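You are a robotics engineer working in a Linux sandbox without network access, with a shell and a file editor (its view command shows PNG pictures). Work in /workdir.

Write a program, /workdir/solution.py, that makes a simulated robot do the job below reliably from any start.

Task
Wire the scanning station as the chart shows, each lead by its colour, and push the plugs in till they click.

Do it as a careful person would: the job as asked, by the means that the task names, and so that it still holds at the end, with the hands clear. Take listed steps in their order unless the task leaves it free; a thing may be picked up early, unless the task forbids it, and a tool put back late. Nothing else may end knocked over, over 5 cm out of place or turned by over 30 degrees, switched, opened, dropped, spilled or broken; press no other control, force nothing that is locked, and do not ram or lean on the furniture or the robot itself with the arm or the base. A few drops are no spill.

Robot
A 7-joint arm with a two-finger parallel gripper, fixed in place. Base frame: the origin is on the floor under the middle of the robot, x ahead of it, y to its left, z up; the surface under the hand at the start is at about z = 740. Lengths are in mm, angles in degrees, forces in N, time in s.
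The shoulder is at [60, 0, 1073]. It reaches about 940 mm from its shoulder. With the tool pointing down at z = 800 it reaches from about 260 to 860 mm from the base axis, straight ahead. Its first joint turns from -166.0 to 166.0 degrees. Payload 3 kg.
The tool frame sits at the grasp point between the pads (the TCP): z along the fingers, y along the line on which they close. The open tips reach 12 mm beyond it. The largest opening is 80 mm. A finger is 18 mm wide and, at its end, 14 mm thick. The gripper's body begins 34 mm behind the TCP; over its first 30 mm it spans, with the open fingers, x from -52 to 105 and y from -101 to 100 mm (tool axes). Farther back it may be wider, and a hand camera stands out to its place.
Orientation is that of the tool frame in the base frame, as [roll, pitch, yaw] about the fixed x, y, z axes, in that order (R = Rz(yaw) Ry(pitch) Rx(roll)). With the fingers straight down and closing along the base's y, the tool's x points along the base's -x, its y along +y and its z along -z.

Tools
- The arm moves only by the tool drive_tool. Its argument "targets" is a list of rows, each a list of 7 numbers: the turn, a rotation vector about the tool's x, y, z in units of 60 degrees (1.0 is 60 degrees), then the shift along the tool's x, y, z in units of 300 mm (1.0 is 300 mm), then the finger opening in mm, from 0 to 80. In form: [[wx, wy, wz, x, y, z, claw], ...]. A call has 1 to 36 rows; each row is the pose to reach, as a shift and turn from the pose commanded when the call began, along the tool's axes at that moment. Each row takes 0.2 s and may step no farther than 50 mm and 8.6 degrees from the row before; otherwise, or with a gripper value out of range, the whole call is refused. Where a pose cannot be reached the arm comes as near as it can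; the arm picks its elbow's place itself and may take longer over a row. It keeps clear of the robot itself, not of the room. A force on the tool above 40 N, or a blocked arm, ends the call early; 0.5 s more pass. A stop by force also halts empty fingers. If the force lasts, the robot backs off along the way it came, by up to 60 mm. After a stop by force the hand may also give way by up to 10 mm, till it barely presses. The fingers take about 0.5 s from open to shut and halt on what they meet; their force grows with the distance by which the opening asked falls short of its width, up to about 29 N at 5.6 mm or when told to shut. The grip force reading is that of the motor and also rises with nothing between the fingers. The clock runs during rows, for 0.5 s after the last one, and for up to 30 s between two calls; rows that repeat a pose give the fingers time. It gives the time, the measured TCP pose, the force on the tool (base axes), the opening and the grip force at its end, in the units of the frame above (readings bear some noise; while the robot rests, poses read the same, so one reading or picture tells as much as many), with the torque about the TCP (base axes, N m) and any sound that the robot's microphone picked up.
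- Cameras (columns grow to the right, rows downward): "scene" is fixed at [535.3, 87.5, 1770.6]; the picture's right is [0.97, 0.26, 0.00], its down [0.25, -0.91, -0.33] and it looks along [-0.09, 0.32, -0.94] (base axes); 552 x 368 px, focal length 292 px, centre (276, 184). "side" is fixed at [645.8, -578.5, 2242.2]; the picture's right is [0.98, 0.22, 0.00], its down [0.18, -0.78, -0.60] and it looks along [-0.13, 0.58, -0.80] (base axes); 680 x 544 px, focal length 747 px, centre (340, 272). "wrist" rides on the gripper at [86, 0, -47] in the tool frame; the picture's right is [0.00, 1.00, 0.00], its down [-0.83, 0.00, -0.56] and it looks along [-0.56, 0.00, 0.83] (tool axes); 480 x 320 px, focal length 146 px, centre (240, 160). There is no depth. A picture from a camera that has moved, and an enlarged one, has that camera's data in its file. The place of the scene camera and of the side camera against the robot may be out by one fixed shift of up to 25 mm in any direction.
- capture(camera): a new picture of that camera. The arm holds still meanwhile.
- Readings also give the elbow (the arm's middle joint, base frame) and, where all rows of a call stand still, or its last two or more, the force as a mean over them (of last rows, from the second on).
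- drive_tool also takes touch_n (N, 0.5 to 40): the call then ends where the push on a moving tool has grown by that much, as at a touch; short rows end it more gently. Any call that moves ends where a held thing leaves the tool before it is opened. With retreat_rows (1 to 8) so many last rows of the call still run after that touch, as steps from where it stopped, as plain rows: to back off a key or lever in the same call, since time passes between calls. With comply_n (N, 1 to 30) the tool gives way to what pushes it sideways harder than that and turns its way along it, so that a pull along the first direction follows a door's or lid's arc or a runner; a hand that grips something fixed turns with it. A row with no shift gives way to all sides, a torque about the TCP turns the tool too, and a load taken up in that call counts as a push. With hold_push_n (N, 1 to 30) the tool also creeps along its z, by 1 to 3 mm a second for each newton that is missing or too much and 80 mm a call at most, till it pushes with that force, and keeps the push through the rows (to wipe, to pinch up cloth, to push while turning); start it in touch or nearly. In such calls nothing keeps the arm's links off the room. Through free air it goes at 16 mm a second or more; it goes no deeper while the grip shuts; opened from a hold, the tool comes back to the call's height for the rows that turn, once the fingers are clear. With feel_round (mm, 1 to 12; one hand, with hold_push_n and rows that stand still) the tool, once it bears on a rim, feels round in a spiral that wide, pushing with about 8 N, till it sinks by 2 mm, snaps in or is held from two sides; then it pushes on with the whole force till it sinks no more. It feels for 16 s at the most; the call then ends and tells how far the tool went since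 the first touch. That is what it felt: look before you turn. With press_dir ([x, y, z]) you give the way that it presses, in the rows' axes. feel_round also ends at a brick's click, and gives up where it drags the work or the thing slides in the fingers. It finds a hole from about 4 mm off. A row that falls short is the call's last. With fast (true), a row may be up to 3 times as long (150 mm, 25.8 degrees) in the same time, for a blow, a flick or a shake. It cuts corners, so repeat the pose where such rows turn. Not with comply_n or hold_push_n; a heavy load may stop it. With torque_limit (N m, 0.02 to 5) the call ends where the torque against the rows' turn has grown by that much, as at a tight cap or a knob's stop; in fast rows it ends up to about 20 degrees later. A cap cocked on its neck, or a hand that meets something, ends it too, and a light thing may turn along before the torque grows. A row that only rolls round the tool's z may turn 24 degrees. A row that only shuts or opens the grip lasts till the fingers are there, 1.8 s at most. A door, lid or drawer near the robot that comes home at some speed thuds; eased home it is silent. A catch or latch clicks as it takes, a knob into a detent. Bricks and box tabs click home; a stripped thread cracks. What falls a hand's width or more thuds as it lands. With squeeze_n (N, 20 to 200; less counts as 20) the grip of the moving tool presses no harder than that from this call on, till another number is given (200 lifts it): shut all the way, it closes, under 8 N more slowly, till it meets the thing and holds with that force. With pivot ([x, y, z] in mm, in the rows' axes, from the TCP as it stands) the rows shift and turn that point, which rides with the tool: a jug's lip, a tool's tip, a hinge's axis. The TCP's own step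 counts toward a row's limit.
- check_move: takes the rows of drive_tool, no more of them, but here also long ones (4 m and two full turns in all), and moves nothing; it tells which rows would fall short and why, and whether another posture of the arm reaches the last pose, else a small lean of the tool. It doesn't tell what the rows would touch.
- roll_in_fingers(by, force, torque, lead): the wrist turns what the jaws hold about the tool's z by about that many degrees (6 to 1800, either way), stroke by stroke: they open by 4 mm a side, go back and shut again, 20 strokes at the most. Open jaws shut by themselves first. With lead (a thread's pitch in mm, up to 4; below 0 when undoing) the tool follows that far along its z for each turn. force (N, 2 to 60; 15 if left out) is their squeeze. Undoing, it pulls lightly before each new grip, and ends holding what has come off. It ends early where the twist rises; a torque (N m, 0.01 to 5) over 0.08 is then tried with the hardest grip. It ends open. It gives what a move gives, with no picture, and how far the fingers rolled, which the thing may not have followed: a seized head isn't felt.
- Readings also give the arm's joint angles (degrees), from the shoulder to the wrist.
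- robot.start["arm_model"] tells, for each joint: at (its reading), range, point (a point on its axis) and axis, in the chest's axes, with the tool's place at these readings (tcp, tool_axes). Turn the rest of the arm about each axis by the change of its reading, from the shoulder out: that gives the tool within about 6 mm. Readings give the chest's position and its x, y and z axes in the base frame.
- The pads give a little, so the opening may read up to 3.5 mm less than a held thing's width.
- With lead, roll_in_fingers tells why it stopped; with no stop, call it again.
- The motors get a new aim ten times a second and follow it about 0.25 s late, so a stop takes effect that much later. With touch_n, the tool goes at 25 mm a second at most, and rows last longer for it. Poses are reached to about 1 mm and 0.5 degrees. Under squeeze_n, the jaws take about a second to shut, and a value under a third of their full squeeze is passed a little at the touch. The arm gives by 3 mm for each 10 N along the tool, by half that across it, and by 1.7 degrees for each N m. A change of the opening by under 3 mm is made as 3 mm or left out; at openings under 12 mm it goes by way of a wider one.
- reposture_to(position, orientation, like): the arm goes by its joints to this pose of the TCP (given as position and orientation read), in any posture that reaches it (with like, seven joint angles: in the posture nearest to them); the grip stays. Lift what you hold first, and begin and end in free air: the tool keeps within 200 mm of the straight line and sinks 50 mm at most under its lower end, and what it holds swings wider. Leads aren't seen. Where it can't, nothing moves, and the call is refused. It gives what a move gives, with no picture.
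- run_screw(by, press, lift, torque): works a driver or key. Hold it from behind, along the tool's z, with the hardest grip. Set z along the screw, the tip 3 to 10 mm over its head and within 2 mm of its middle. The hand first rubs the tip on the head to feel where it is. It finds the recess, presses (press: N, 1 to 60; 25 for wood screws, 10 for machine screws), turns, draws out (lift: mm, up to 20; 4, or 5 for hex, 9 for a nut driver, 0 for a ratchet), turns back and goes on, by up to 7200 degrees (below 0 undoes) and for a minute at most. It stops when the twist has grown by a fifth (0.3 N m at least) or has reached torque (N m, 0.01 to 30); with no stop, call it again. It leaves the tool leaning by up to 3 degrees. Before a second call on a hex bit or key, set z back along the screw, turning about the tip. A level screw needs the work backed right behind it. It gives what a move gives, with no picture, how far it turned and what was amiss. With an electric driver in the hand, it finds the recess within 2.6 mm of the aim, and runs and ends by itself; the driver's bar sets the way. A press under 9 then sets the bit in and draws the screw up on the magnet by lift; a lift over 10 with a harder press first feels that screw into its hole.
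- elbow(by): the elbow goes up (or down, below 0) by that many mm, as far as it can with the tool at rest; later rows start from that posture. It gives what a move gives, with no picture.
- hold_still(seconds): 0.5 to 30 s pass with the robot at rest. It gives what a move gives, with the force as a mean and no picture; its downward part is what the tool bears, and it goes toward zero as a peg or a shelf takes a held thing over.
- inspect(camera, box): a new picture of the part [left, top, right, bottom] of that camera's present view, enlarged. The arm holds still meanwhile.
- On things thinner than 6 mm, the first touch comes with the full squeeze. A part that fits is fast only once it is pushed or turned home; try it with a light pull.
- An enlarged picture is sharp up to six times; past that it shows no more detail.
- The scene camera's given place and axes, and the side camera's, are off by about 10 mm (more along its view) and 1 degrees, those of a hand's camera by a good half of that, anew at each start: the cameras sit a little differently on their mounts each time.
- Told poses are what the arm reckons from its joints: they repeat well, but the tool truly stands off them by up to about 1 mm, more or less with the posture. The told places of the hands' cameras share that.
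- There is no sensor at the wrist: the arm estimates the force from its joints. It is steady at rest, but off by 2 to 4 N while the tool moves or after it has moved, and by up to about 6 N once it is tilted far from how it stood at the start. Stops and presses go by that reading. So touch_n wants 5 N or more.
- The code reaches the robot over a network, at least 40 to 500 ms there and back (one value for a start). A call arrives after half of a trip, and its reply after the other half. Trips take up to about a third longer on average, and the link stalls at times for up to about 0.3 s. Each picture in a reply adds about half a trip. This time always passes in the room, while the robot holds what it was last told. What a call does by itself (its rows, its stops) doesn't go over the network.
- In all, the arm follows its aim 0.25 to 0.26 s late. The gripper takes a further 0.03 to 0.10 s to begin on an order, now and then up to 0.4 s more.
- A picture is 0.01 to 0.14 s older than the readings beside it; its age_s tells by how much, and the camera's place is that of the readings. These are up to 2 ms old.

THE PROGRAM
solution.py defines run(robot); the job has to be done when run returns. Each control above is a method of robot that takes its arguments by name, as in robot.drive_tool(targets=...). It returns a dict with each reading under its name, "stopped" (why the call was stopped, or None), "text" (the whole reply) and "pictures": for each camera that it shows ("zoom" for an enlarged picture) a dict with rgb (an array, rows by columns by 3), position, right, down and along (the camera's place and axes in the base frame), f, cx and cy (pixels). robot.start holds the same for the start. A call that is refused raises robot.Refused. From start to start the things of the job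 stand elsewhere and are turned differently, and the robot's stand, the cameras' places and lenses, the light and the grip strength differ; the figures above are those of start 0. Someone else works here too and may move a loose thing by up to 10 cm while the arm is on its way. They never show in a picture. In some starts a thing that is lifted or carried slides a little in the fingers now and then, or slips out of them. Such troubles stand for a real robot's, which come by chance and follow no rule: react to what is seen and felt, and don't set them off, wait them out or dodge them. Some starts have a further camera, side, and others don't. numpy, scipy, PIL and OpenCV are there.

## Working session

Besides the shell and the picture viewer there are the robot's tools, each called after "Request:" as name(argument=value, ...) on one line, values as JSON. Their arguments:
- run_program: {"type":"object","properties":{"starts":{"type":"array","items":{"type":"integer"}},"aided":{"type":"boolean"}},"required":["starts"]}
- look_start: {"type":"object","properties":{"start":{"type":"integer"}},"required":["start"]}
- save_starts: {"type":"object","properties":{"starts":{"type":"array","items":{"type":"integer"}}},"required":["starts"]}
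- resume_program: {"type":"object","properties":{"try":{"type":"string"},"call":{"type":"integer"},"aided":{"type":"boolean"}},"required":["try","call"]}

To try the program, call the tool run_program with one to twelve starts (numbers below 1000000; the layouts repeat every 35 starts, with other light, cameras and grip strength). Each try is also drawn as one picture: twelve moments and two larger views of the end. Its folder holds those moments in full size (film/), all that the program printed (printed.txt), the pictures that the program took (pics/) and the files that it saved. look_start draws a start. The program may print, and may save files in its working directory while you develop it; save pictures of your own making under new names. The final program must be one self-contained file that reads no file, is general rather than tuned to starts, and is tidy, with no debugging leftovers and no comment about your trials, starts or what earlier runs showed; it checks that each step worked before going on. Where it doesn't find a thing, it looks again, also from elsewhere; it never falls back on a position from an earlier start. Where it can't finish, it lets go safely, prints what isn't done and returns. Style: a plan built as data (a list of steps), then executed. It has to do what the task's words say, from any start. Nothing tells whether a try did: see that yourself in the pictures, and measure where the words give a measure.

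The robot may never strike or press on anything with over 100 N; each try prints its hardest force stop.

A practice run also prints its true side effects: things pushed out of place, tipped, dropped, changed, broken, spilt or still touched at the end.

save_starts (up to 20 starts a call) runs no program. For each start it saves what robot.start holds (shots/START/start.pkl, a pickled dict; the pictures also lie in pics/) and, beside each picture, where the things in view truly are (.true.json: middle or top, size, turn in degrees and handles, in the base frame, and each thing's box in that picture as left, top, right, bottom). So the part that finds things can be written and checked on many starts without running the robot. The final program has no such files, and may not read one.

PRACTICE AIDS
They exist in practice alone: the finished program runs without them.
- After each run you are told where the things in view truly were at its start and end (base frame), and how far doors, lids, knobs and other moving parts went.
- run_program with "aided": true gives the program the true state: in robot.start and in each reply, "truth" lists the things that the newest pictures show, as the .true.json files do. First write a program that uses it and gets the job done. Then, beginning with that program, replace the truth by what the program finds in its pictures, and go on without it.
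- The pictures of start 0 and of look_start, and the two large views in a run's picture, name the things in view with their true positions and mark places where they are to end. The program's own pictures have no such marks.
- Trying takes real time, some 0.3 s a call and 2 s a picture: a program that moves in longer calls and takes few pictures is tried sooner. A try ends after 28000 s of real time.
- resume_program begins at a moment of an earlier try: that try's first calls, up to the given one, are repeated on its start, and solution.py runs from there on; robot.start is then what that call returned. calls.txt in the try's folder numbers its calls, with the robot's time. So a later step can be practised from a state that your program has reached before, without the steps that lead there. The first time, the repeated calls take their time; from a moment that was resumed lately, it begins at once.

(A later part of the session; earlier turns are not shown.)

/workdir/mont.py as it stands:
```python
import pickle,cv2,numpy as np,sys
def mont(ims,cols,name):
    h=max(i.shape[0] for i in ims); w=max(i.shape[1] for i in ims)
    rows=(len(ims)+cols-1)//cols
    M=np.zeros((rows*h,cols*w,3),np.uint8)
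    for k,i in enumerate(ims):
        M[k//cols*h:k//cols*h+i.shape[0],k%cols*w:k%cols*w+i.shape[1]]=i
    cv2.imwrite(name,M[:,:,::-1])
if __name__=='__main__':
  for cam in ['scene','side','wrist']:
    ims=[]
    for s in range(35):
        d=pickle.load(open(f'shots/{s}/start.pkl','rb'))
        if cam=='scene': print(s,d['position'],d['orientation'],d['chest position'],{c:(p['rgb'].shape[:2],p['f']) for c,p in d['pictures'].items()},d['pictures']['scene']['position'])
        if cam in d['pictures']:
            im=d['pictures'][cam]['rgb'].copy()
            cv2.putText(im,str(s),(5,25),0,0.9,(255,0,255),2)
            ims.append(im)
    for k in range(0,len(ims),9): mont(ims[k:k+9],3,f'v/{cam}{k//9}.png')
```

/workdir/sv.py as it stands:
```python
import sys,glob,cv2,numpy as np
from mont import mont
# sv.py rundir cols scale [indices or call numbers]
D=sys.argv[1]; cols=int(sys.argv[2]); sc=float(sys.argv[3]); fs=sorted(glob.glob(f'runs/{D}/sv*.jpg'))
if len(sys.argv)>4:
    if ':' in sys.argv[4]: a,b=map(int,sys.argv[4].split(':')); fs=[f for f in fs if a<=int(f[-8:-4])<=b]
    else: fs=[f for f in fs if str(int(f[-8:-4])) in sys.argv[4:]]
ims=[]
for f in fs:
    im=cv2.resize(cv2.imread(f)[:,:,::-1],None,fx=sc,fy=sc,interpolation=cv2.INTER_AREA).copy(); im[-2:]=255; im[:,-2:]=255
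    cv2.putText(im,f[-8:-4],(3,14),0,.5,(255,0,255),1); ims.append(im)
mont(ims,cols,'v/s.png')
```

Request:
run_program(starts=[71,82,85,91,92,95,100,98,77,87,79,75], aided=true)

```text
start 71: the program ran to its end; ended at 1392 s after 788 calls; force stops 1, the hardest at 42 N; side effects: none; picture: runs/020_start71/film.png
truly, at the start (base frame, mm): red lead middle [349.0, 365.0, 743.0]; red plug middle [365.0, 485.0, 746.0], turned -25.0 degrees; red plug middle [430.0, 455.0, 746.0], turned -25.0 degrees; black lead middle [676.0, 65.0, 743.0]; black plug middle [776.0, 133.0, 746.0], turned -74.0 degrees; black plug middle [796.0, 63.0, 746.0], turned -74.0 degrees; green lead middle [516.0, 256.0, 744.0]; green plug middle [541.0, 374.0, 746.0], turned -28.0 degrees; green plug middle [605.0, 340.0, 746.0], turned -28.0 degrees; yellow lead middle [591.0, 155.0, 745.0]; yellow plug middle [662.0, 253.0, 748.0], turned -52.0 degrees; yellow plug middle [704.0, 205.0, 747.0], turned -53.0 degrees; blue lead middle [211.0, 541.0, 743.0]; blue plug middle [299.0, 625.0, 747.0], turned -63.0 degrees; blue plug middle [331.0, 561.0, 747.0], turned -63.0 degrees
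truly, at the end (base frame, mm): red lead middle [399.0, 463.0, 764.0]; red plug middle [416.0, 586.0, 782.0], turned -45.0 degrees; red plug middle [478.0, 524.0, 782.0], turned -45.0 degrees; black lead middle [457.0, 386.0, 762.0]; black plug middle [517.0, 486.0, 782.0], turned -45.0 degrees; black plug middle [570.0, 432.0, 783.0], turned -45.0 degrees; green lead middle [431.0, 427.0, 760.0]; green plug middle [371.0, 629.0, 782.0], turned -38.0 degrees; green plug middle [606.0, 396.0, 781.0], turned -45.0 degrees; yellow lead middle [645.0, 214.0, 752.0]; yellow plug middle [581.0, 375.0, 754.0], turned -29.0 degrees; yellow plug middle [847.0, 157.0, 782.0], turned -46.0 degrees; blue lead middle [648.0, 196.0, 760.0]; blue plug middle [681.0, 323.0, 783.0], turned -45.0 degrees; blue plug middle [760.0, 244.0, 782.0], turned -45.0 degrees
Trying again: the hand had no room to take the green plug.
Trying again: something kept the fingers from the green plug.
Trying again: something kept the fingers from the green plug.
Trying again: the hand had no room to take the green plug.
Trying again: something kept the fingers from the green plug.
Trying again: something kept the fingers from the green plug.
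Trying again: the hand had no room to take the green plug.
Trying again: no loose yellow plug is in sight.
Trying again: no loose yellow plug is in sight.
Trying again: the fingers did not close on the yellow plug alone.
Trying again: the yellow plug is not where it was seen.
Trying again: no loose yellow plug is in sight.
Trying again: no loose yellow plug is in sight.
Trying again: the yellow plug is not where it was seen.
Trying again: no loose yellow plug is in sight.
Trying again: no loose yellow plug is in sight.
Trying again: no loose yellow plug is in sight.
Trying again: the yellow plug is not where it was seen.
Trying again: no loose yellow plug is in sight.
Trying again: no loose yellow plug is in sight.
Trying again: no loose yellow plug is in sight.
Trying again: the yellow plug is not where it was seen.
Trying again: no loose yellow plug is in sight.
Trying again: no loose yellow plug is in sight.
Trying again: no loose yellow plug is in sight.
Trying again: the yellow plug is not where it was seen.
Trying again: no loose yellow plug is in sight.
Trying again: no loose yellow plug is in sight.
Trying again: no loose yellow plug is in sight.
Trying again: the yellow plug is not where it was seen.
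Trying again: no loose yellow plug is in sight.
Not done: yellow to computer READ

start 82: the program ran to its end; ended at 1256 s after 746 calls; force stops 1, the hardest at 40 N; side effects: none; picture: runs/020_start82/film.png
truly, at the start (base frame, mm): red lead middle [365.0, 398.0, 744.0]; red plug middle [403.0, 512.0, 746.0], turned -36.0 degrees; red plug middle [462.0, 470.0, 746.0], turned -36.0 degrees; black lead middle [619.0, 167.0, 745.0]; black plug middle [682.0, 276.0, 746.0], turned -56.0 degrees; black plug middle [722.0, 217.0, 746.0], turned -56.0 degrees; green lead middle [399.0, 296.0, 743.0]; green plug middle [469.0, 396.0, 747.0], turned -53.0 degrees; green plug middle [513.0, 338.0, 746.0], turned -53.0 degrees; yellow lead middle [496.0, 155.0, 742.0]; yellow plug middle [544.0, 269.0, 747.0], turned -40.0 degrees; yellow plug middle [599.0, 223.0, 747.0], turned -40.0 degrees; blue lead middle [124.0, 486.0, 741.0]; blue plug middle [209.0, 573.0, 747.0], turned -62.0 degrees; blue plug middle [244.0, 510.0, 747.0], turned -62.0 degrees
truly, at the end (base frame, mm): red lead middle [353.0, 503.0, 769.0]; red plug middle [380.0, 620.0, 781.0], turned -43.0 degrees; red plug middle [443.0, 559.0, 783.0], turned -44.0 degrees; black lead middle [425.0, 417.0, 761.0]; black plug middle [481.0, 521.0, 782.0], turned -46.0 degrees; black plug middle [533.0, 467.0, 782.0], turned -45.0 degrees; green lead middle [399.0, 506.0, 773.0]; green plug middle [571.0, 431.0, 782.0], turned 135.0 degrees; green plug middle [335.0, 667.0, 782.0], turned 137.0 degrees; yellow lead middle [638.0, 218.0, 755.0]; yellow plug middle [609.0, 395.0, 781.0], turned -43.0 degrees; yellow plug middle [812.0, 193.0, 782.0], turned -45.0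 degrees; blue lead middle [611.0, 232.0, 760.0]; blue plug middle [646.0, 359.0, 782.0], turned -45.0 degrees; blue plug middle [725.0, 280.0, 782.0], turned -45.0 degrees
Trying again: the green plug did not click into printer DATA.
Trying again: the fingers did not close on the green plug alone.
Trying again: the green plug lay awkwardly.
Trying again: the fingers did not close on the green plug alone.
Trying again: the fingers did not close on the green plug alone.
Trying again: the hand had no room to take the green plug.
The plug in supply ONE has come loose.
Trying again: the hand had no room to take the red plug.
Trying again: the hand had no room to take the red plug.
Trying again: something kept the fingers from the red plug.
The plug in computer PRINT has come loose.
All ten plugs are home.

start 85: the program ran to its end; ended at 804 s after 470 calls; force stops 1, the hardest at 48 N; side effects: none; picture: runs/020_start85/film.png
truly, at the start (base frame, mm): red lead middle [197.0, 519.0, 743.0]; red plug middle [294.0, 591.0, 746.0], turned -71.0 degrees; red plug middle [318.0, 523.0, 746.0], turned -71.0 degrees; black lead middle [556.0, 92.0, 742.0]; black plug middle [627.0, 190.0, 746.0], turned -53.0 degrees; black plug middle [670.0, 132.0, 746.0], turned -53.0 degrees; green lead middle [450.0, 308.0, 743.0]; green plug middle [457.0, 430.0, 746.0], turned -21.0 degrees; green plug middle [531.0, 403.0, 747.0], turned -25.0 degrees; yellow lead middle [504.0, 274.0, 744.0]; yellow plug middle [590.0, 363.0, 747.0], turned -62.0 degrees; yellow plug middle [624.0, 299.0, 747.0], turned -61.0 degrees; blue lead middle [114.0, 615.0, 743.0]; blue plug middle [153.0, 730.0, 747.0], turned -36.0 degrees; blue plug middle [212.0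, 688.0, 747.0], turned -36.0 degrees
truly, at the end (base frame, mm): red lead middle [268.0, 576.0, 759.0]; red plug middle [310.0, 692.0, 782.0], turned -45.0 degrees; red plug middle [372.0, 630.0, 782.0], turned -45.0 degrees; black lead middle [351.0, 492.0, 761.0]; black plug middle [411.0, 592.0, 782.0], turned -45.0 degrees; black plug middle [464.0, 539.0, 782.0], turned -45.0 degrees; green lead middle [310.0, 546.0, 760.0]; green plug middle [265.0, 737.0, 782.0], turned -42.0 degrees; green plug middle [500.0, 502.0, 782.0], turned -47.0 degrees; yellow lead middle [569.0, 284.0, 756.0]; yellow plug middle [539.0, 466.0, 783.0], turned -44.0 degrees; yellow plug middle [741.0, 263.0, 782.0], turned -46.0 degrees; blue lead middle [541.0, 302.0, 760.0]; blue plug middle [575.0, 430.0, 782.0], turned -45.0 degrees; blue plug middle [654.0, 350.0, 782.0], turned -45.0 degrees
Trying again: the hand had no room to take the green plug.
Trying again: the hand had no room to take the green plug.
All ten plugs are home.

start 91: the program ran to its end; ended at 872 s after 424 calls; force stops 0; side effects: none; picture: runs/020_start91/film.png
truly, at the start (base frame, mm): red lead middle [266.0, 442.0, 744.0]; red plug middle [292.0, 561.0, 746.0], turned -30.0 degrees; red plug middle [355.0, 524.0, 747.0], turned -27.0 degrees; black lead middle [534.0, 182.0, 744.0]; black plug middle [628.0, 260.0, 747.0], turned -67.0 degrees; black plug middle [654.0, 189.0, 746.0], turned -69.0 degrees; green lead middle [302.0, 432.0, 743.0]; green plug middle [409.0, 490.0, 746.0], turned -78.0 degrees; green plug middle [423.0, 419.0, 746.0], turned -78.0 degrees; yellow lead middle [491.0, 247.0, 744.0]; yellow plug middle [506.0, 369.0, 747.0],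 turned -23.0 degrees; yellow plug middle [572.0, 341.0, 747.0], turned -22.0 degrees; blue lead middle [132.0, 492.0, 742.0]; blue plug middle [131.0, 614.0, 747.0], turned -17.0 degrees; blue plug middle [200.0, 593.0, 747.0], turned -17.0 degrees
truly, at the end (base frame, mm): red lead middle [262.0, 581.0, 760.0]; red plug middle [310.0, 692.0, 782.0], turned -45.0 degrees; red plug middle [372.0, 629.0, 783.0], turned -44.0 degrees; black lead middle [376.0, 486.0, 765.0]; black plug middle [411.0, 592.0, 782.0], turned -45.0 degrees; black plug middle [463.0, 538.0, 783.0], turned -45.0 degrees; green lead middle [309.0, 550.0, 763.0]; green plug middle [264.0, 737.0, 782.0], turned -44.0 degrees; green plug middle [500.0, 502.0, 782.0], turned -45.0 degrees; yellow lead middle [557.0, 297.0, 755.0]; yellow plug middle [538.0, 467.0, 782.0], turned -46.0 degrees; yellow plug middle [741.0, 263.0, 782.0], turned -46.0 degrees; blue lead middle [539.0, 304.0, 760.0]; blue plug middle [575.0, 429.0, 782.0], turned -45.0 degrees; blue plug middle [654.0, 350.0, 782.0], turned -45.0 degrees
All ten plugs are home.

start 92: the program ran to its end; ended at 1267 s after 735 calls; force stops 0; side effects: none; picture: runs/020_start92/film.png
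truly, at the start (base frame, mm): red lead middle [297.0, 504.0, 743.0]; red plug middle [368.0, 602.0, 746.0], turned -53.0 degrees; red plug middle [411.0, 544.0, 746.0], turned -53.0 degrees; black lead middle [640.0, 231.0, 743.0]; black plug middle [698.0, 337.0, 746.0], turned -46.0 degrees; black plug middle [748.0, 285.0, 746.0], turned -46.0 degrees; green lead middle [443.0, 367.0, 744.0]; green plug middle [456.0, 489.0, 746.0], turned -23.0 degrees; green plug middle [523.0, 460.0, 746.0], turned -26.0 degrees; yellow lead middle [452.0, 334.0, 743.0]; yellow plug middle [551.0, 407.0, 748.0], turned -67.0 degrees; yellow plug middle [579.0, 341.0, 747.0], turned -72.0 degrees; blue lead middle [191.0, 596.0, 743.0]; blue plug middle [272.0, 687.0, 747.0], turned -59.0 degrees; blue plug middle [310.0, 626.0, 747.0], turned -59.0 degrees
truly, at the end (base frame, mm): red lead middle [331.0, 583.0, 759.0]; red plug middle [381.0, 692.0, 782.0], turned -45.0 degrees; red plug middle [443.0, 630.0, 782.0], turned -45.0 degrees; black lead middle [423.0, 490.0, 761.0]; black plug middle [481.0, 592.0, 782.0], turned -45.0 degrees; black plug middle [534.0, 538.0, 783.0], turned -44.0 degrees; green lead middle [407.0, 532.0, 763.0]; green plug middle [336.0, 734.0, 782.0], turned -35.0 degrees; green plug middle [571.0, 502.0, 782.0], turned -45.0 degrees; yellow lead middle [631.0, 296.0, 754.0]; yellow plug middle [609.0, 465.0, 781.0], turned -44.0 degrees; yellow plug middle [812.0, 264.0, 782.0], turned -46.0 degrees; blue lead middle [613.0, 302.0, 760.0]; blue plug middle [646.0, 430.0, 782.0], turned -45.0 degrees; blue plug middle [725.0, 350.0, 782.0], turned -45.0 degrees
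Trying again: the fingers did not close on the green plug alone.
Trying again: the fingers did not close on the green plug alone.
Trying again: the fingers did not close on the green cord alone.
Trying again: the fingers did not close on the green plug alone.
Trying again: the fingers did not close on the green plug alone.
Trying again: the hand had no room to take the green plug.
Trying again: something kept the fingers from the green plug.
Trying again: something kept the fingers from the green plug.
Trying again: the fingers did not close on the yellow cord alone.
Trying again: the hand had no room to take the yellow plug.
Trying again: the hand had no room to take the yellow plug.
Trying again: the hand had no room to take the green plug.
Trying again: the fingers did not close on the green cord alone.
Trying again: the fingers did not close on the green plug alone.
All ten plugs are home.

start 95: the program ran to its end; ended at 1337 s after 839 calls; force stops 1, the hardest at 40 N; side effects: none; picture: runs/020_start95/film.png
truly, at the start (base frame, mm): red lead middle [298.0, 462.0, 743.0]; red plug middle [290.0, 583.0, 746.0], turned -14.0 degrees; red plug middle [360.0, 566.0, 746.0], turned -14.0 degrees; black lead middle [558.0, 193.0, 744.0]; black plug middle [657.0, 264.0, 746.0], turned -72.0 degrees; black plug middle [678.0, 196.0, 746.0], turned -71.0 degrees; green lead middle [384.0, 305.0, 744.0]; green plug middle [422.0, 423.0, 746.0], turned -34.0 degrees; green plug middle [482.0, 378.0, 746.0], turned -36.0 degrees; yellow lead middle [489.0, 217.0, 744.0]; yellow plug middle [522.0, 337.0, 748.0], turned -32.0 degrees; yellow plug middle [583.0, 295.0, 748.0], turned -31.0 degrees; blue lead middle [176.0, 560.0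, 743.0]; blue plug middle [187.0, 681.0, 747.0], turned -22.0 degrees; blue plug middle [253.0, 654.0, 747.0], turned -22.0 degrees
truly, at the end (base frame, mm): red lead middle [262.0, 580.0, 761.0]; red plug middle [310.0, 692.0, 782.0], turned -45.0 degrees; red plug middle [372.0, 630.0, 782.0], turned -45.0 degrees; black lead middle [356.0, 498.0, 767.0]; black plug middle [464.0, 538.0, 782.0], turned 135.0 degrees; black plug middle [411.0, 592.0, 783.0], turned -45.0 degrees; green lead middle [375.0, 553.0, 774.0]; green plug middle [264.0, 737.0, 782.0], turned -44.0 degrees; green plug middle [568.0, 418.0, 754.0], turned -68.0 degrees; yellow lead middle [558.0, 296.0, 754.0]; yellow plug middle [538.0, 466.0, 782.0], turned -46.0 degrees; yellow plug middle [741.0, 264.0, 782.0], turned -46.0 degrees; blue lead middle [538.0, 305.0, 760.0]; blue plug middle [575.0, 429.0, 782.0], turned -45.0 degrees; blue plug middle [654.0, 350.0, 782.0], turned -45.0 degrees
Trying again: the hand had no room to take the green plug.
Trying again: the hand had no room to take the green plug.
Trying again: the hand had no room to take the green plug.
Trying again: the hand had no room to take the green plug.
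Trying again: the hand had no room to take the green plug.
Trying again: the hand had no room to take the green plug.
Trying again: the hand had no room to take the green plug.
Trying again: the hand had no room to take the green plug.
Trying again: the yellow plug lay awkwardly.
Trying again: the hand had no room to take the green plug.
Trying again: the hand had no room to take the green plug.
Trying again: the hand had no room to take the green plug.
Trying again: the green plug is not where it was seen.
Trying again: the hand had no room to take the green plug.
Trying again: the hand had no room to take the green plug.
Trying again: the hand had no room to take the green plug.
Trying again: no loose green plug is in sight.
Trying again: the hand had no room to take the green plug.
Trying again: the hand had no room to take the green plug.
Trying again: the hand had no room to take the green plug.
Trying again: no loose green plug is in sight.
Trying again: the hand had no room to take the green plug.
Trying again: the hand had no room to take the green plug.
Trying again: the hand had no room to take the green plug.
Trying again: no loose green plug is in sight.
Not done: green to computer PRINT

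start 100: the program ran to its end; ended at 1804 s after 1143 calls; force stops 0; side effects: none; picture: runs/020_start100/film.png
truly, at the start (base frame, mm): red lead middle [178.0, 550.0, 744.0]; red plug middle [267.0, 632.0, 747.0], turned -65.0 degrees; red plug middle [297.0, 566.0, 746.0], turned -65.0 degrees; black lead middle [553.0, 228.0, 744.0]; black plug middle [643.0, 308.0, 746.0], turned -67.0 degrees; black plug middle [672.0, 242.0, 746.0], turned -67.0 degrees; green lead middle [307.0, 460.0, 743.0]; green plug middle [392.0, 546.0, 746.0], turned -62.0 degrees; green plug middle [426.0, 482.0, 746.0], turned -62.0 degrees; yellow lead middle [430.0, 288.0, 743.0]; yellow plug middle [467.0, 409.0, 747.0], turned -33.0 degrees; yellow plug middle [532.0, 358.0, 747.0], turned -38.0 degrees; blue lead middle [142.0, 624.0, 744.0]; blue plug middle [161.0, 745.0, 747.0], turned -26.0 degrees; blue plug middle [225.0, 713.0, 747.0], turned -25.0 degrees
truly, at the end (base frame, mm): red lead middle [340.0, 553.0, 767.0]; red plug middle [275.0, 724.0, 782.0], turned -39.0 degrees; red plug middle [459.0, 539.0, 750.0], turned -1.0 degrees; black lead middle [349.0, 489.0, 762.0]; black plug middle [375.0, 627.0, 782.0], turned -45.0 degrees; black plug middle [446.0, 493.0, 751.0], turned -14.0 degrees; green lead middle [280.0, 580.0, 760.0]; green plug middle [229.0, 773.0, 782.0], turned -44.0 degrees; green plug middle [475.0, 468.0, 755.0], turned -105.0 degrees; yellow lead middle [521.0, 342.0, 756.0]; yellow plug middle [503.0, 502.0, 782.0], turned -46.0 degrees; yellow plug middle [706.0, 299.0, 782.0], turned -45.0 degrees; blue lead middle [478.0, 404.0, 778.0]; blue plug middle [539.0, 465.0, 782.0], turned -46.0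 degrees; blue plug middle [612.0, 384.0, 781.0], turned -54.0 degrees
Trying again: no loose blue plug is in sight.
Trying again: no loose blue plug is in sight.
Trying again: the blue plug is not where it was seen.
Trying again: the blue plug is not where it was seen.
Trying again: no loose blue plug is in sight.
Trying again: no loose blue plug is in sight.
Trying again: no loose blue plug is in sight.
Trying again: the blue plug is not where it was seen.
Trying again: the black plug is not where it was seen.
Trying again: the black plug is not where it was seen.
Trying again: no loose black plug is in sight.
Trying again: the black plug is not where it was seen.
Trying again: the black plug is not where it was seen.
Trying again: no loose black plug is in sight.
Trying again: the black plug is not where it was seen.
Trying again: the black plug is not where it was seen.
Trying again: no loose red plug is in sight.
Trying again: no loose red plug is in sight.
Trying again: the red plug is not where it was seen.
Trying again: no loose red plug is in sight.
Trying again: no loose red plug is in sight.
Trying again: the red plug is not where it was seen.
Trying again: no loose red plug is in sight.
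Trying again: no loose red plug is in sight.
Trying again: the green plug is not where it was seen.
Trying again: no loose green plug is in sight.
Trying again: the fingers did not close on the green cord alone.
Trying again: no loose green plug is in sight.
Trying again: no loose green plug is in sight.
Trying again: no loose green plug is in sight.
Trying again: the green plug is not where it was seen.
Trying again: no loose green plug is in sight.
Trying again: no loose blue plug is in sight.
Trying again: no loose blue plug is in sight.
Trying again: no loose blue plug is in sight.
Trying again: the blue plug is not where it was seen.
Trying again: no loose blue plug is in sight.
Trying again: no loose blue plug is in sight.
Trying again: no loose blue plug is in sight.
Trying again: the blue plug is not where it was seen.
Trying again: the black plug is not where it was seen.
Trying again: no loose black plug is in sight.
Trying again: the black plug is not where it was seen.
Trying again: the black plug is not where it was seen.
Trying again: no loose black plug is in sight.
Trying again: the black plug is not where it was seen.
Trying again: no loose black plug is in sight.
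Trying again: the black plug is not where it was seen.
Not done: red to supply ONE, green to computer PRINT, blue to scale DATA, black to computer POWER

start 98: the program ran to its end; ended at 999 s after 548 calls; force stops 0; side effects: none; picture: runs/020_start98/film.png
truly, at the start (base frame, mm): red lead middle [248.0, 535.0, 744.0]; red plug middle [308.0, 641.0, 746.0], turned -45.0 degrees; red plug middle [355.0, 585.0, 746.0], turned -46.0 degrees; black lead middle [620.0, 160.0, 743.0]; black plug middle [721.0, 227.0, 746.0], turned -74.0 degrees; black plug middle [741.0, 158.0, 746.0], turned -74.0 degrees; green lead middle [320.0, 464.0, 745.0]; green plug middle [440.0, 524.0, 746.0], turned -74.0 degrees; green plug middle [428.0, 457.0, 746.0], turned -74.0 degrees; yellow lead middle [535.0, 244.0, 744.0]; yellow plug middle [613.0, 340.0, 747.0], turned -54.0 degrees; yellow plug middle [654.0, 282.0, 747.0], turned -59.0 degrees; blue lead middle [215.0, 541.0, 743.0]; blue plug middle [267.0, 652.0, 747.0], turned -43.0 degrees; blue plug middle [320.0, 603.0, 747.0], turned -43.0 degrees
truly, at the end (base frame, mm): red lead middle [265.0, 579.0, 759.0]; red plug middle [310.0, 692.0, 782.0], turned -45.0 degrees; red plug middle [372.0, 630.0, 782.0], turned -45.0 degrees; black lead middle [352.0, 490.0, 760.0]; black plug middle [410.0, 591.0, 781.0], turned -45.0 degrees; black plug middle [464.0, 538.0, 782.0], turned -44.0 degrees; green lead middle [308.0, 551.0, 762.0]; green plug middle [264.0, 737.0, 782.0], turned -44.0 degrees; green plug middle [499.0, 502.0, 782.0], turned -47.0 degrees; yellow lead middle [567.0, 289.0, 756.0]; yellow plug middle [538.0, 466.0, 783.0], turned -45.0 degrees; yellow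 plug middle [741.0, 263.0, 782.0], turned -45.0 degrees; blue lead middle [541.0, 302.0, 761.0]; blue plug middle [575.0, 429.0, 782.0], turned -45.0 degrees; blue plug middle [655.0, 350.0, 782.0], turned -45.0 degrees
Trying again: the hand had no room to take the red plug.
All ten plugs are home.

start 77: the program ran to its end; ended at 886 s after 474 calls; force stops 0; side effects: none; picture: runs/020_start77/film.png
truly, at the start (base frame, mm): red lead middle [252.0, 495.0, 743.0]; red plug middle [265.0, 602.0, 746.0], turned -35.0 degrees; red plug middle [345.0, 589.0, 746.0], turned -28.0 degrees; black lead middle [554.0, 205.0, 743.0]; black plug middle [619.0, 306.0, 746.0], turned -50.0 degrees; black plug middle [665.0, 250.0, 746.0], turned -50.0 degrees; green lead middle [271.0, 442.0, 745.0]; green plug middle [369.0, 514.0, 747.0], turned -71.0 degrees; green plug middle [393.0, 445.0, 746.0], turned -71.0 degrees; yellow lead middle [446.0, 347.0, 743.0]; yellow plug middle [496.0, 460.0, 747.0], turned -41.0 degrees; yellow plug middle [550.0, 412.0, 747.0], turned -41.0 degrees; blue lead middle [34.0, 721.0, 743.0]; blue plug middle [137.0, 787.0, 747.0], turned -74.0 degrees; blue plug middle [156.0, 718.0, 747.0], turned -74.0 degrees
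truly, at the end (base frame, mm): red lead middle [225.0, 618.0, 759.0]; red plug middle [275.0, 727.0, 782.0], turned -45.0 degrees; red plug middle [337.0, 665.0, 782.0], turned -45.0 degrees; black lead middle [316.0, 527.0, 761.0]; black plug middle [375.0, 627.0, 782.0], turned -45.0 degrees; black plug middle [428.0, 574.0, 783.0], turned -45.0 degrees; green lead middle [273.0, 586.0, 761.0]; green plug middle [229.0, 773.0, 782.0], turned -45.0 degrees; green plug middle [465.0, 537.0, 782.0], turned -45.0 degrees; yellow lead middle [532.0, 325.0, 756.0]; yellow plug middle [503.0, 502.0, 782.0], turned -45.0 degrees; yellow plug middle [706.0, 299.0, 782.0], turned -45.0 degrees; blue lead middle [506.0, 337.0, 760.0]; blue plug middle [540.0, 465.0, 782.0], turned -45.0 degrees; blue plug middle [619.0, 386.0, 782.0], turned -45.0 degrees
All ten plugs are home.

start 87: the program ran to its end; ended at 1074 s after 561 calls; force stops 0; side effects: none; picture: runs/020_start87/film.png
truly, at the start (base frame, mm): red lead middle [209.0, 400.0, 741.0]; red plug middle [245.0, 515.0, 746.0], turned -35.0 degrees; red plug middle [304.0, 474.0, 746.0], turned -35.0 degrees; black lead middle [572.0, 197.0, 743.0]; black plug middle [642.0, 295.0, 746.0], turned -53.0 degrees; black plug middle [686.0, 237.0, 746.0], turned -53.0 degrees; green lead middle [401.0, 369.0, 743.0]; green plug middle [441.0, 500.0, 746.0], turned -33.0 degrees; green plug middle [502.0, 461.0, 746.0], turned -33.0 degrees; yellow lead middle [355.0, 312.0, 743.0]; yellow plug middle [446.0, 396.0, 747.0], turned -64.0 degrees; yellow plug middle [477.0, 331.0, 747.0], turned -64.0 degrees; blue lead middle [137.0, 600.0, 743.0]; blue plug middle [154.0, 721.0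, 747.0], turned -25.0 degrees; blue plug middle [219.0, 690.0, 747.0], turned -25.0 degrees
truly, at the end (base frame, mm): red lead middle [229.0, 614.0, 760.0]; red plug middle [275.0, 727.0, 782.0], turned -45.0 degrees; red plug middle [337.0, 665.0, 782.0], turned -45.0 degrees; black lead middle [316.0, 527.0, 761.0]; black plug middle [375.0, 627.0, 782.0], turned -44.0 degrees; black plug middle [428.0, 574.0, 781.0], turned -45.0 degrees; green lead middle [273.0, 575.0, 761.0]; green plug middle [229.0, 773.0, 782.0], turned -44.0 degrees; green plug middle [464.0, 537.0, 782.0], turned -46.0 degrees; yellow lead middle [533.0, 323.0, 756.0]; yellow plug middle [503.0, 501.0, 782.0], turned -44.0 degrees; yellow plug middle [706.0, 299.0, 782.0], turned -45.0 degrees; blue lead middle [503.0, 340.0, 762.0]; blue plug middle [540.0, 465.0, 783.0], turned -45.0 degrees; blue plug middle [619.0, 386.0, 782.0], turned -45.0 degrees
Trying again: the green plug sits badly in the fingers.
Trying again: the hand had no room to take the green plug.
Trying again: the yellow plug sits badly in the fingers.
Trying again: the yellow plug sits badly in the fingers.
Trying again: the blue plug sits badly in the fingers.
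All ten plugs are home.

start 79: the program ran to its end; ended at 1144 s after 741 calls; force stops 0; side effects: none; picture: runs/020_start79/film.png
truly, at the start (base frame, mm): red lead middle [229.0, 479.0, 747.0]; red plug middle [315.0, 558.0, 746.0], turned 137.0 degrees; red plug middle [312.0, 429.0, 746.0], turned 53.0 degrees; black lead middle [610.0, 63.0, 744.0]; black plug middle [702.0, 137.0, 746.0], turned -72.0 degrees; black plug middle [733.0, 69.0, 746.0], turned -69.0 degrees; green lead middle [366.0, 315.0, 743.0]; green plug middle [376.0, 427.0, 746.0], turned -29.0 degrees; green plug middle [479.0, 405.0, 746.0], turned -39.0 degrees; yellow lead middle [519.0, 139.0, 744.0]; yellow plug middle [551.0, 256.0, 747.0], turned -28.0 degrees; yellow plug middle [614.0, 222.0, 747.0], turned -30.0 degrees; blue lead middle [174.0, 558.0, 743.0]; blue plug middle [228.0, 668.0, 747.0], turned -43.0 degrees; blue plug middle [280.0, 619.0, 747.0], turned -43.0 degrees
truly, at the end (base frame, mm): red lead middle [357.0, 518.0, 770.0]; red plug middle [381.0, 621.0, 782.0], turned 136.0 degrees; red plug middle [443.0, 559.0, 783.0], turned 134.0 degrees; black lead middle [451.0, 425.0, 770.0]; black plug middle [480.0, 521.0, 781.0], turned -47.0 degrees; black plug middle [463.0, 451.0, 774.0], turned -22.0 degrees; green lead middle [375.0, 478.0, 756.0]; green plug middle [335.0, 667.0, 782.0], turned -44.0 degrees; green plug middle [571.0, 431.0, 782.0], turned -46.0 degrees; yellow lead middle [622.0, 232.0, 755.0]; yellow plug middle [609.0, 396.0, 782.0], turned -46.0 degrees; yellow plug middle [811.0, 193.0, 782.0], turned -48.0 degrees; blue lead middle [612.0, 232.0, 760.0]; blue plug middle [646.0, 359.0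, 782.0], turned -45.0 degrees; blue plug middle [725.0, 280.0, 782.0], turned -45.0 degrees
Trying again: the black plug did not click into computer POWER.
Trying again: the black plug is not where it was seen.
Trying again: the black plug is not where it was seen.
Trying again: the black plug is not where it was seen.
Trying again: no loose black plug is in sight.
Trying again: the black plug is not where it was seen.
Trying again: no loose black plug is in sight.
Trying again: the black plug is not where it was seen.
Trying again: the black plug is not where it was seen.
Trying again: no loose black plug is in sight.
Trying again: the black plug is not where it was seen.
Trying again: the black plug is not where it was seen.
Trying again: no loose black plug is in sight.
Trying again: the black plug is not where it was seen.
Trying again: the black plug is not where it was seen.
Trying again: the black plug is not where it was seen.
Trying again: the black plug is not where it was seen.
Trying again: no loose black plug is in sight.
Trying again: the black plug is not where it was seen.
Trying again: the black plug is not where it was seen.
Trying again: no loose black plug is in sight.
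Trying again: the black plug is not where it was seen.
Trying again: the black plug is not where it was seen.
Trying again: the black plug is not where it was seen.
Not done: black to computer POWER

start 75: the program ran to its end; ended at 972 s after 532 calls; force stops 0; side effects: none; picture: runs/020_start75/film.png
truly, at the start (base frame, mm): red lead middle [345.0, 417.0, 743.0]; red plug middle [379.0, 533.0, 746.0], turned -34.0 degrees; red plug middle [438.0, 493.0, 746.0], turned -34.0 degrees; black lead middle [694.0, 101.0, 743.0]; black plug middle [789.0, 175.0, 746.0], turned -70.0 degrees; black plug middle [814.0, 107.0, 746.0], turned -70.0 degrees; green lead middle [475.0, 313.0, 743.0]; green plug middle [539.0, 417.0, 746.0], turned -49.0 degrees; green plug middle [587.0, 363.0, 746.0], turned -49.0 degrees; yellow lead middle [542.0, 272.0, 744.0]; yellow plug middle [667.0, 327.0, 747.0], turned -82.0 degrees; yellow plug middle [677.0, 256.0, 747.0], turned -82.0 degrees; blue lead middle [260.0, 540.0, 743.0]; blue plug middle [256.0, 662.0, 747.0], turned -15.0 degrees; blue plug middle [325.0, 643.0, 747.0], turned -15.0 degrees
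truly, at the end (base frame, mm): red lead middle [373.0, 541.0, 759.0]; red plug middle [416.0, 657.0, 782.0], turned -45.0 degrees; red plug middle [478.0, 594.0, 782.0], turned -45.0 degrees; black lead middle [457.0, 457.0, 761.0]; black plug middle [517.0, 556.0, 782.0], turned -45.0 degrees; black plug middle [570.0, 503.0, 782.0], turned -45.0 degrees; green lead middle [415.0, 515.0, 762.0]; green plug middle [370.0, 702.0, 782.0], turned -44.0 degrees; green plug middle [606.0, 466.0, 782.0], turned -45.0 degrees; yellow lead middle [665.0, 247.0, 759.0]; yellow plug middle [645.0, 431.0, 782.0], turned -45.0 degrees; yellow plug middle [847.0, 228.0, 782.0], turned -46.0 degrees; blue lead middle [659.0, 281.0, 763.0]; blue plug middle [761.0, 315.0, 782.0], turned -45.0 degrees; blue plug middle [681.0, 394.0, 782.0], turned -45.0 degrees
Trying again: the blue plug is not where it was seen.
Trying again: something kept the fingers from the black plug.
Trying again: something kept the fingers from the yellow plug.
Trying again: something kept the fingers from the blue plug.
Trying again: something kept the fingers from the black plug.
All ten plugs are home.
```

```bash
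cd /workdir; ./lg.sh 020_start71 | cut -c1-150 | head -48; python3 sv.py 020_start71 2 0.6 100:440
```

```text
#### 020_start71
   [19|26] station 7 [615.8, 405.8, 739.1] 45.0 [8.19, -0.87, -18.55, 0.37, -0.27, -0.44]
[125|218] == red printer POWER 1 None
   [143|248]   feel:  None [3.6, 0.1, 0.0]
   [144|266]   stop: stopped in row 8: the force on the tool passed its limit at 42 N (the readings are from af [-4.4, -3.7, 4.2] 12.2 [-16.4, 268.2, 
[200|381] == green computer PRINT 1 None
   [213|397] grip None
   [213|397] grip None
   [213|397] grip None
   [213|397] TUG green [-132.0, 14.0, 13.0] -36 -> [-178.0, 75.0]
   [223|416] SETBACK the hand had no room to take the green plug gap 17.4
   [241|440]   stop: stopped in row 8: the force on the tool changed by as much as was asked; the commanded pos [-1.2, 2.1, 4.0] 35.5 [-83.8, 40.4, 22
   [241|442] SETBACK something kept the fingers from the green plug gap 35.5
   [259|466]   stop: stopped in row 8: the force on the tool changed by as much as was asked; the commanded pos [0.4, 1.4, 3.6] 31.4 [-82.8, 41.2, 23.
   [259|469] SETBACK something kept the fingers from the green plug gap 31.4
   [273|490] TUG green [-174.0, 72.0, 13.0] -25 -> [-238.0, 120.0]
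   [283|510] SETBACK the hand had no room to take the green plug gap 17.8
   [301|534]   stop: stopped in row 7: the force on the tool changed by as much as was asked; the commanded pos [0.3, 0.4, 0.8] 30.7 [-139.8, 108.0, 2
   [301|537] SETBACK something kept the fingers from the green plug gap 30.7
   [319|561]   stop: stopped in row 8: the force on the tool changed by as much as was asked; the commanded pos [0.8, 1.9, 3.8] 35.9 [-137.8, 108.3, 2
   [319|563] SETBACK something kept the fingers from the green plug gap 35.9
   [333|585] TUG green [-232.0, 117.0, 13.0] -17 -> [-238.0, 15.0]
   [343|606] SETBACK the hand had no room to take the green plug gap 18.1
   [357|628] seen q=0.90 green [-169.4, 46.8, 16.4] hd=-40 pitch=-9.2 roll=9.1 side=0  TRUE [-168.1, 45.2, 16.2] hd=-42 tilt=80
   [366|649] review q [0.53, 0.54] held [-2.9, 0.0, 6.9] 9.0 at [-60.2, -0.3, 77.4]  TRUE [-58.9, -0.6, 77.2] hd=-2 tilt=80
[398|726] == yellow computer READ -1 None
   [405|734] SETBACK no loose yellow plug is in sight gap 50.3
   [412|744] SETBACK no loose yellow plug is in sight gap 50.3
   [425|761] seen q=0.53 yellow [-48.9, 2.7, 14.6] hd=3 pitch=-12.4 roll=25.0 side=0  TRUE [-48.1, 2.1, 14.2] hd=15 tilt=71
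   [431|772] SETBACK the fingers did not close on the yellow plug alone gap 30.0
   [445|792] seen q=0.41 yellow [-48.2, 3.1, 11.9] hd=3 pitch=-5.8 roll=10.6 side=0  TRUE [-48.1, 2.1, 14.2] hd=16 tilt=72
   [445|792] SETBACK the yellow plug is not where it was seen gap 50.0
   [452|802] SETBACK no loose yellow plug is in sight gap 50.0
   [459|812] SETBACK no loose yellow plug is in sight gap 50.0
   [472|831] seen q=0.34 yellow [-46.0, 3.1, 5.5] hd=12 pitch=1.1 roll=2.7 side=0  TRUE [-48.1, 2.1, 14.2] hd=16 tilt=72
   [472|831] SETBACK the yellow plug is not where it was seen gap 50.0
   [479|842] SETBACK no loose yellow plug is in sight gap 50.0
[615|1141] == yellow computer READ -1 None
   [621|1148] SETBACK no loose yellow plug is in sight gap 50.3
   [628|1158] SETBACK no loose yellow plug is in sight gap 50.3
   [641|1178] seen q=0.39 yellow [-48.0, 2.7, 12.2] hd=10 pitch=3.7 roll=9.7 side=1  TRUE [-48.1, 2.1, 14.2] hd=16 tilt=72
   [641|1178] SETBACK the yellow plug is not where it was seen gap 50.3
   [648|1189] SETBACK no loose yellow plug is in sight gap 50.3
   [655|1201] SETBACK no loose yellow plug is in sight gap 50.3
   [662|1211] SETBACK no loose yellow plug is in sight gap 50.3
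   [675|1230] seen q=0.39 yellow [-48.7, 2.8, 12.5] hd=11 pitch=5.7 roll=10.3 side=1  TRUE [-48.1, 2.1, 14.2] hd=16 tilt=72
   [675|1230] SETBACK the yellow plug is not where it was seen gap 50.3
   [682|1242] SETBACK no loose yellow plug is in sight gap 50.3
```

View /workdir/v/s.png

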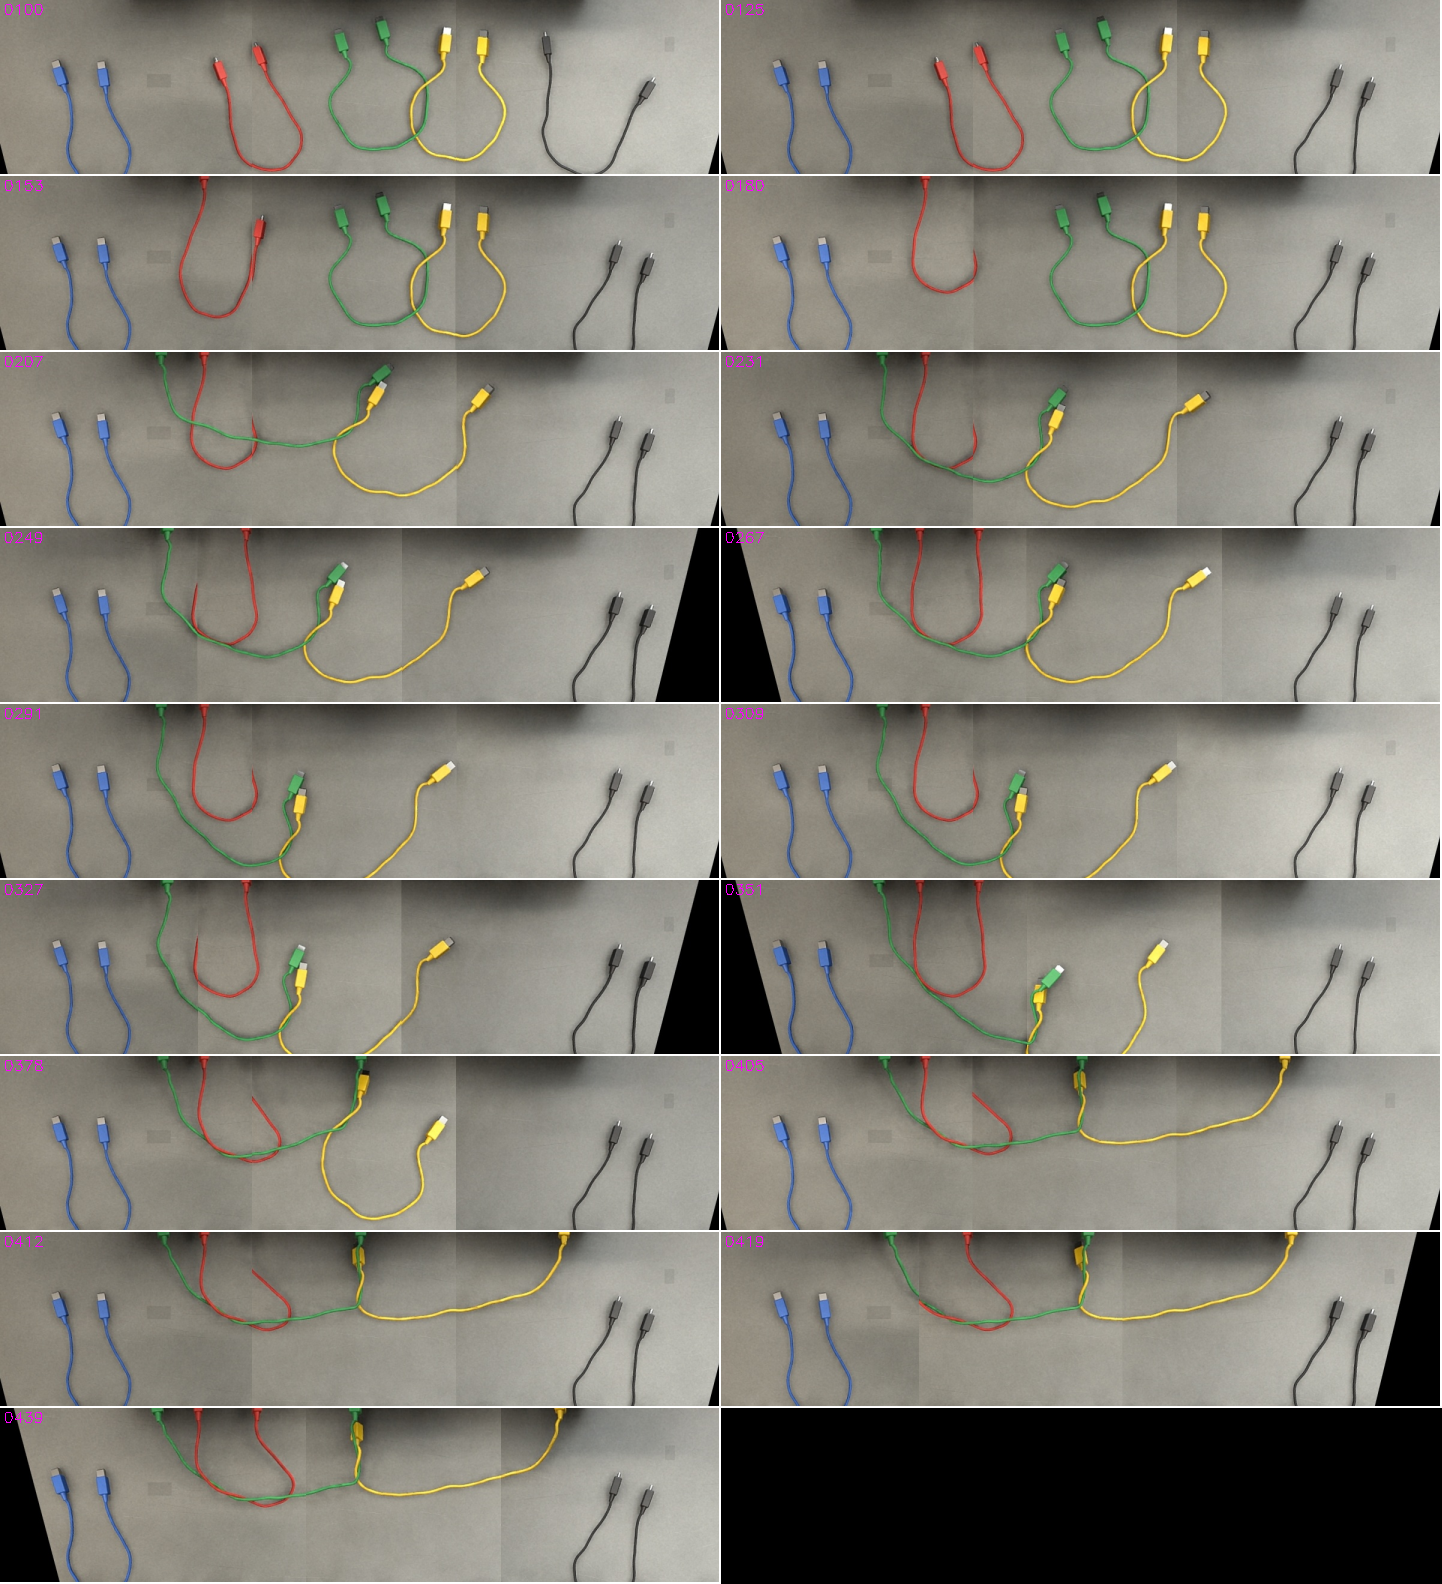

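```bash
cd /workdir; ./lg.sh 020_start79 | cut -c1-150 | head -22; python3 sv.py 020_start79 2 0.6 0:470
```

```text
#### 020_start79
[145|209] == red supply ONE 1 None
   [158|224] seen q=0.90 red [-163.1, 192.1, 8.4] hd=-116 pitch=-5.6 roll=1.2 side=0  TRUE [-163.2, 192.6, 8.0] hd=64 tilt=84
   [171|249]   feel: it sank and bears again, or is held from t None [3.2, -0.6, 1.2]
   [172|256]   stop: stopped in row 6: the force on the tool changed by as much as was asked; the commanded pos [0.9, 3.0, -0.3] 12.2 [-26.2, 179.5, 5
   [172|258] press False [-2.2, -1.5, 1.6] 12.2
[380|670] == black computer POWER 1 None
   [393|685] seen q=0.62 black [-132.5, -89.2, 7.6] hd=-84 pitch=-1.2 roll=3.1 side=0  TRUE [-134.0, -86.5, 8.0] hd=-83 tilt=84
   [406|710]   feel: it sank and bears again, or is held from t None [3.5, -0.0, 0.9]
   [407|718]   stop: stopped in row 6: the force on the tool changed by as much as was asked; the commanded pos [0.3, -0.5, 0.0] 12.0 [-17.4, 50.9, 52
   [407|720] press False [0.7, -1.3, 0.3] 12.0
   [413|725]   feel: it sank and bears again, or is held from t None [4.0, 0.1, 1.2]
   [414|735]   stop: stopped in row 6: the force on the tool changed by as much as was asked; the commanded pos [-1.4, -0.8, 3.2] 12.0 [-19.1, 51.0, 5
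   [414|737] press False [-0.3, -1.2, 1.6] 12.0
   [416|740] SETBACK the black plug did not click into computer POWER gap 12.0
   [435|769] seen q=0.34 black [-70.5, 97.1, 16.9] hd=26 pitch=4.0 roll=-13.3 side=0  TRUE [-78.6, 89.5, 34.0] hd=23 tilt=74
   [435|769] SETBACK the black plug is not where it was seen gap 49.9
   [448|789] seen q=0.14 black [-2.7, 653.3, 7.2] hd=6 pitch=-0.2 roll=-0.0 side=0  TRUE [-17.0, 126.6, 41.0] hd=-2 tilt=92
   [448|789] SETBACK the black plug is not where it was seen gap 49.9
   [461|809] seen q=0.14 black [-66.4, 78.4, 12.6] hd=30 pitch=-8.4 roll=-7.3 side=0  TRUE [-78.6, 89.5, 34.0] hd=23 tilt=74
   [461|809] SETBACK the black plug is not where it was seen gap 49.9
   [468|816] SETBACK no loose black plug is in sight gap 49.9
```

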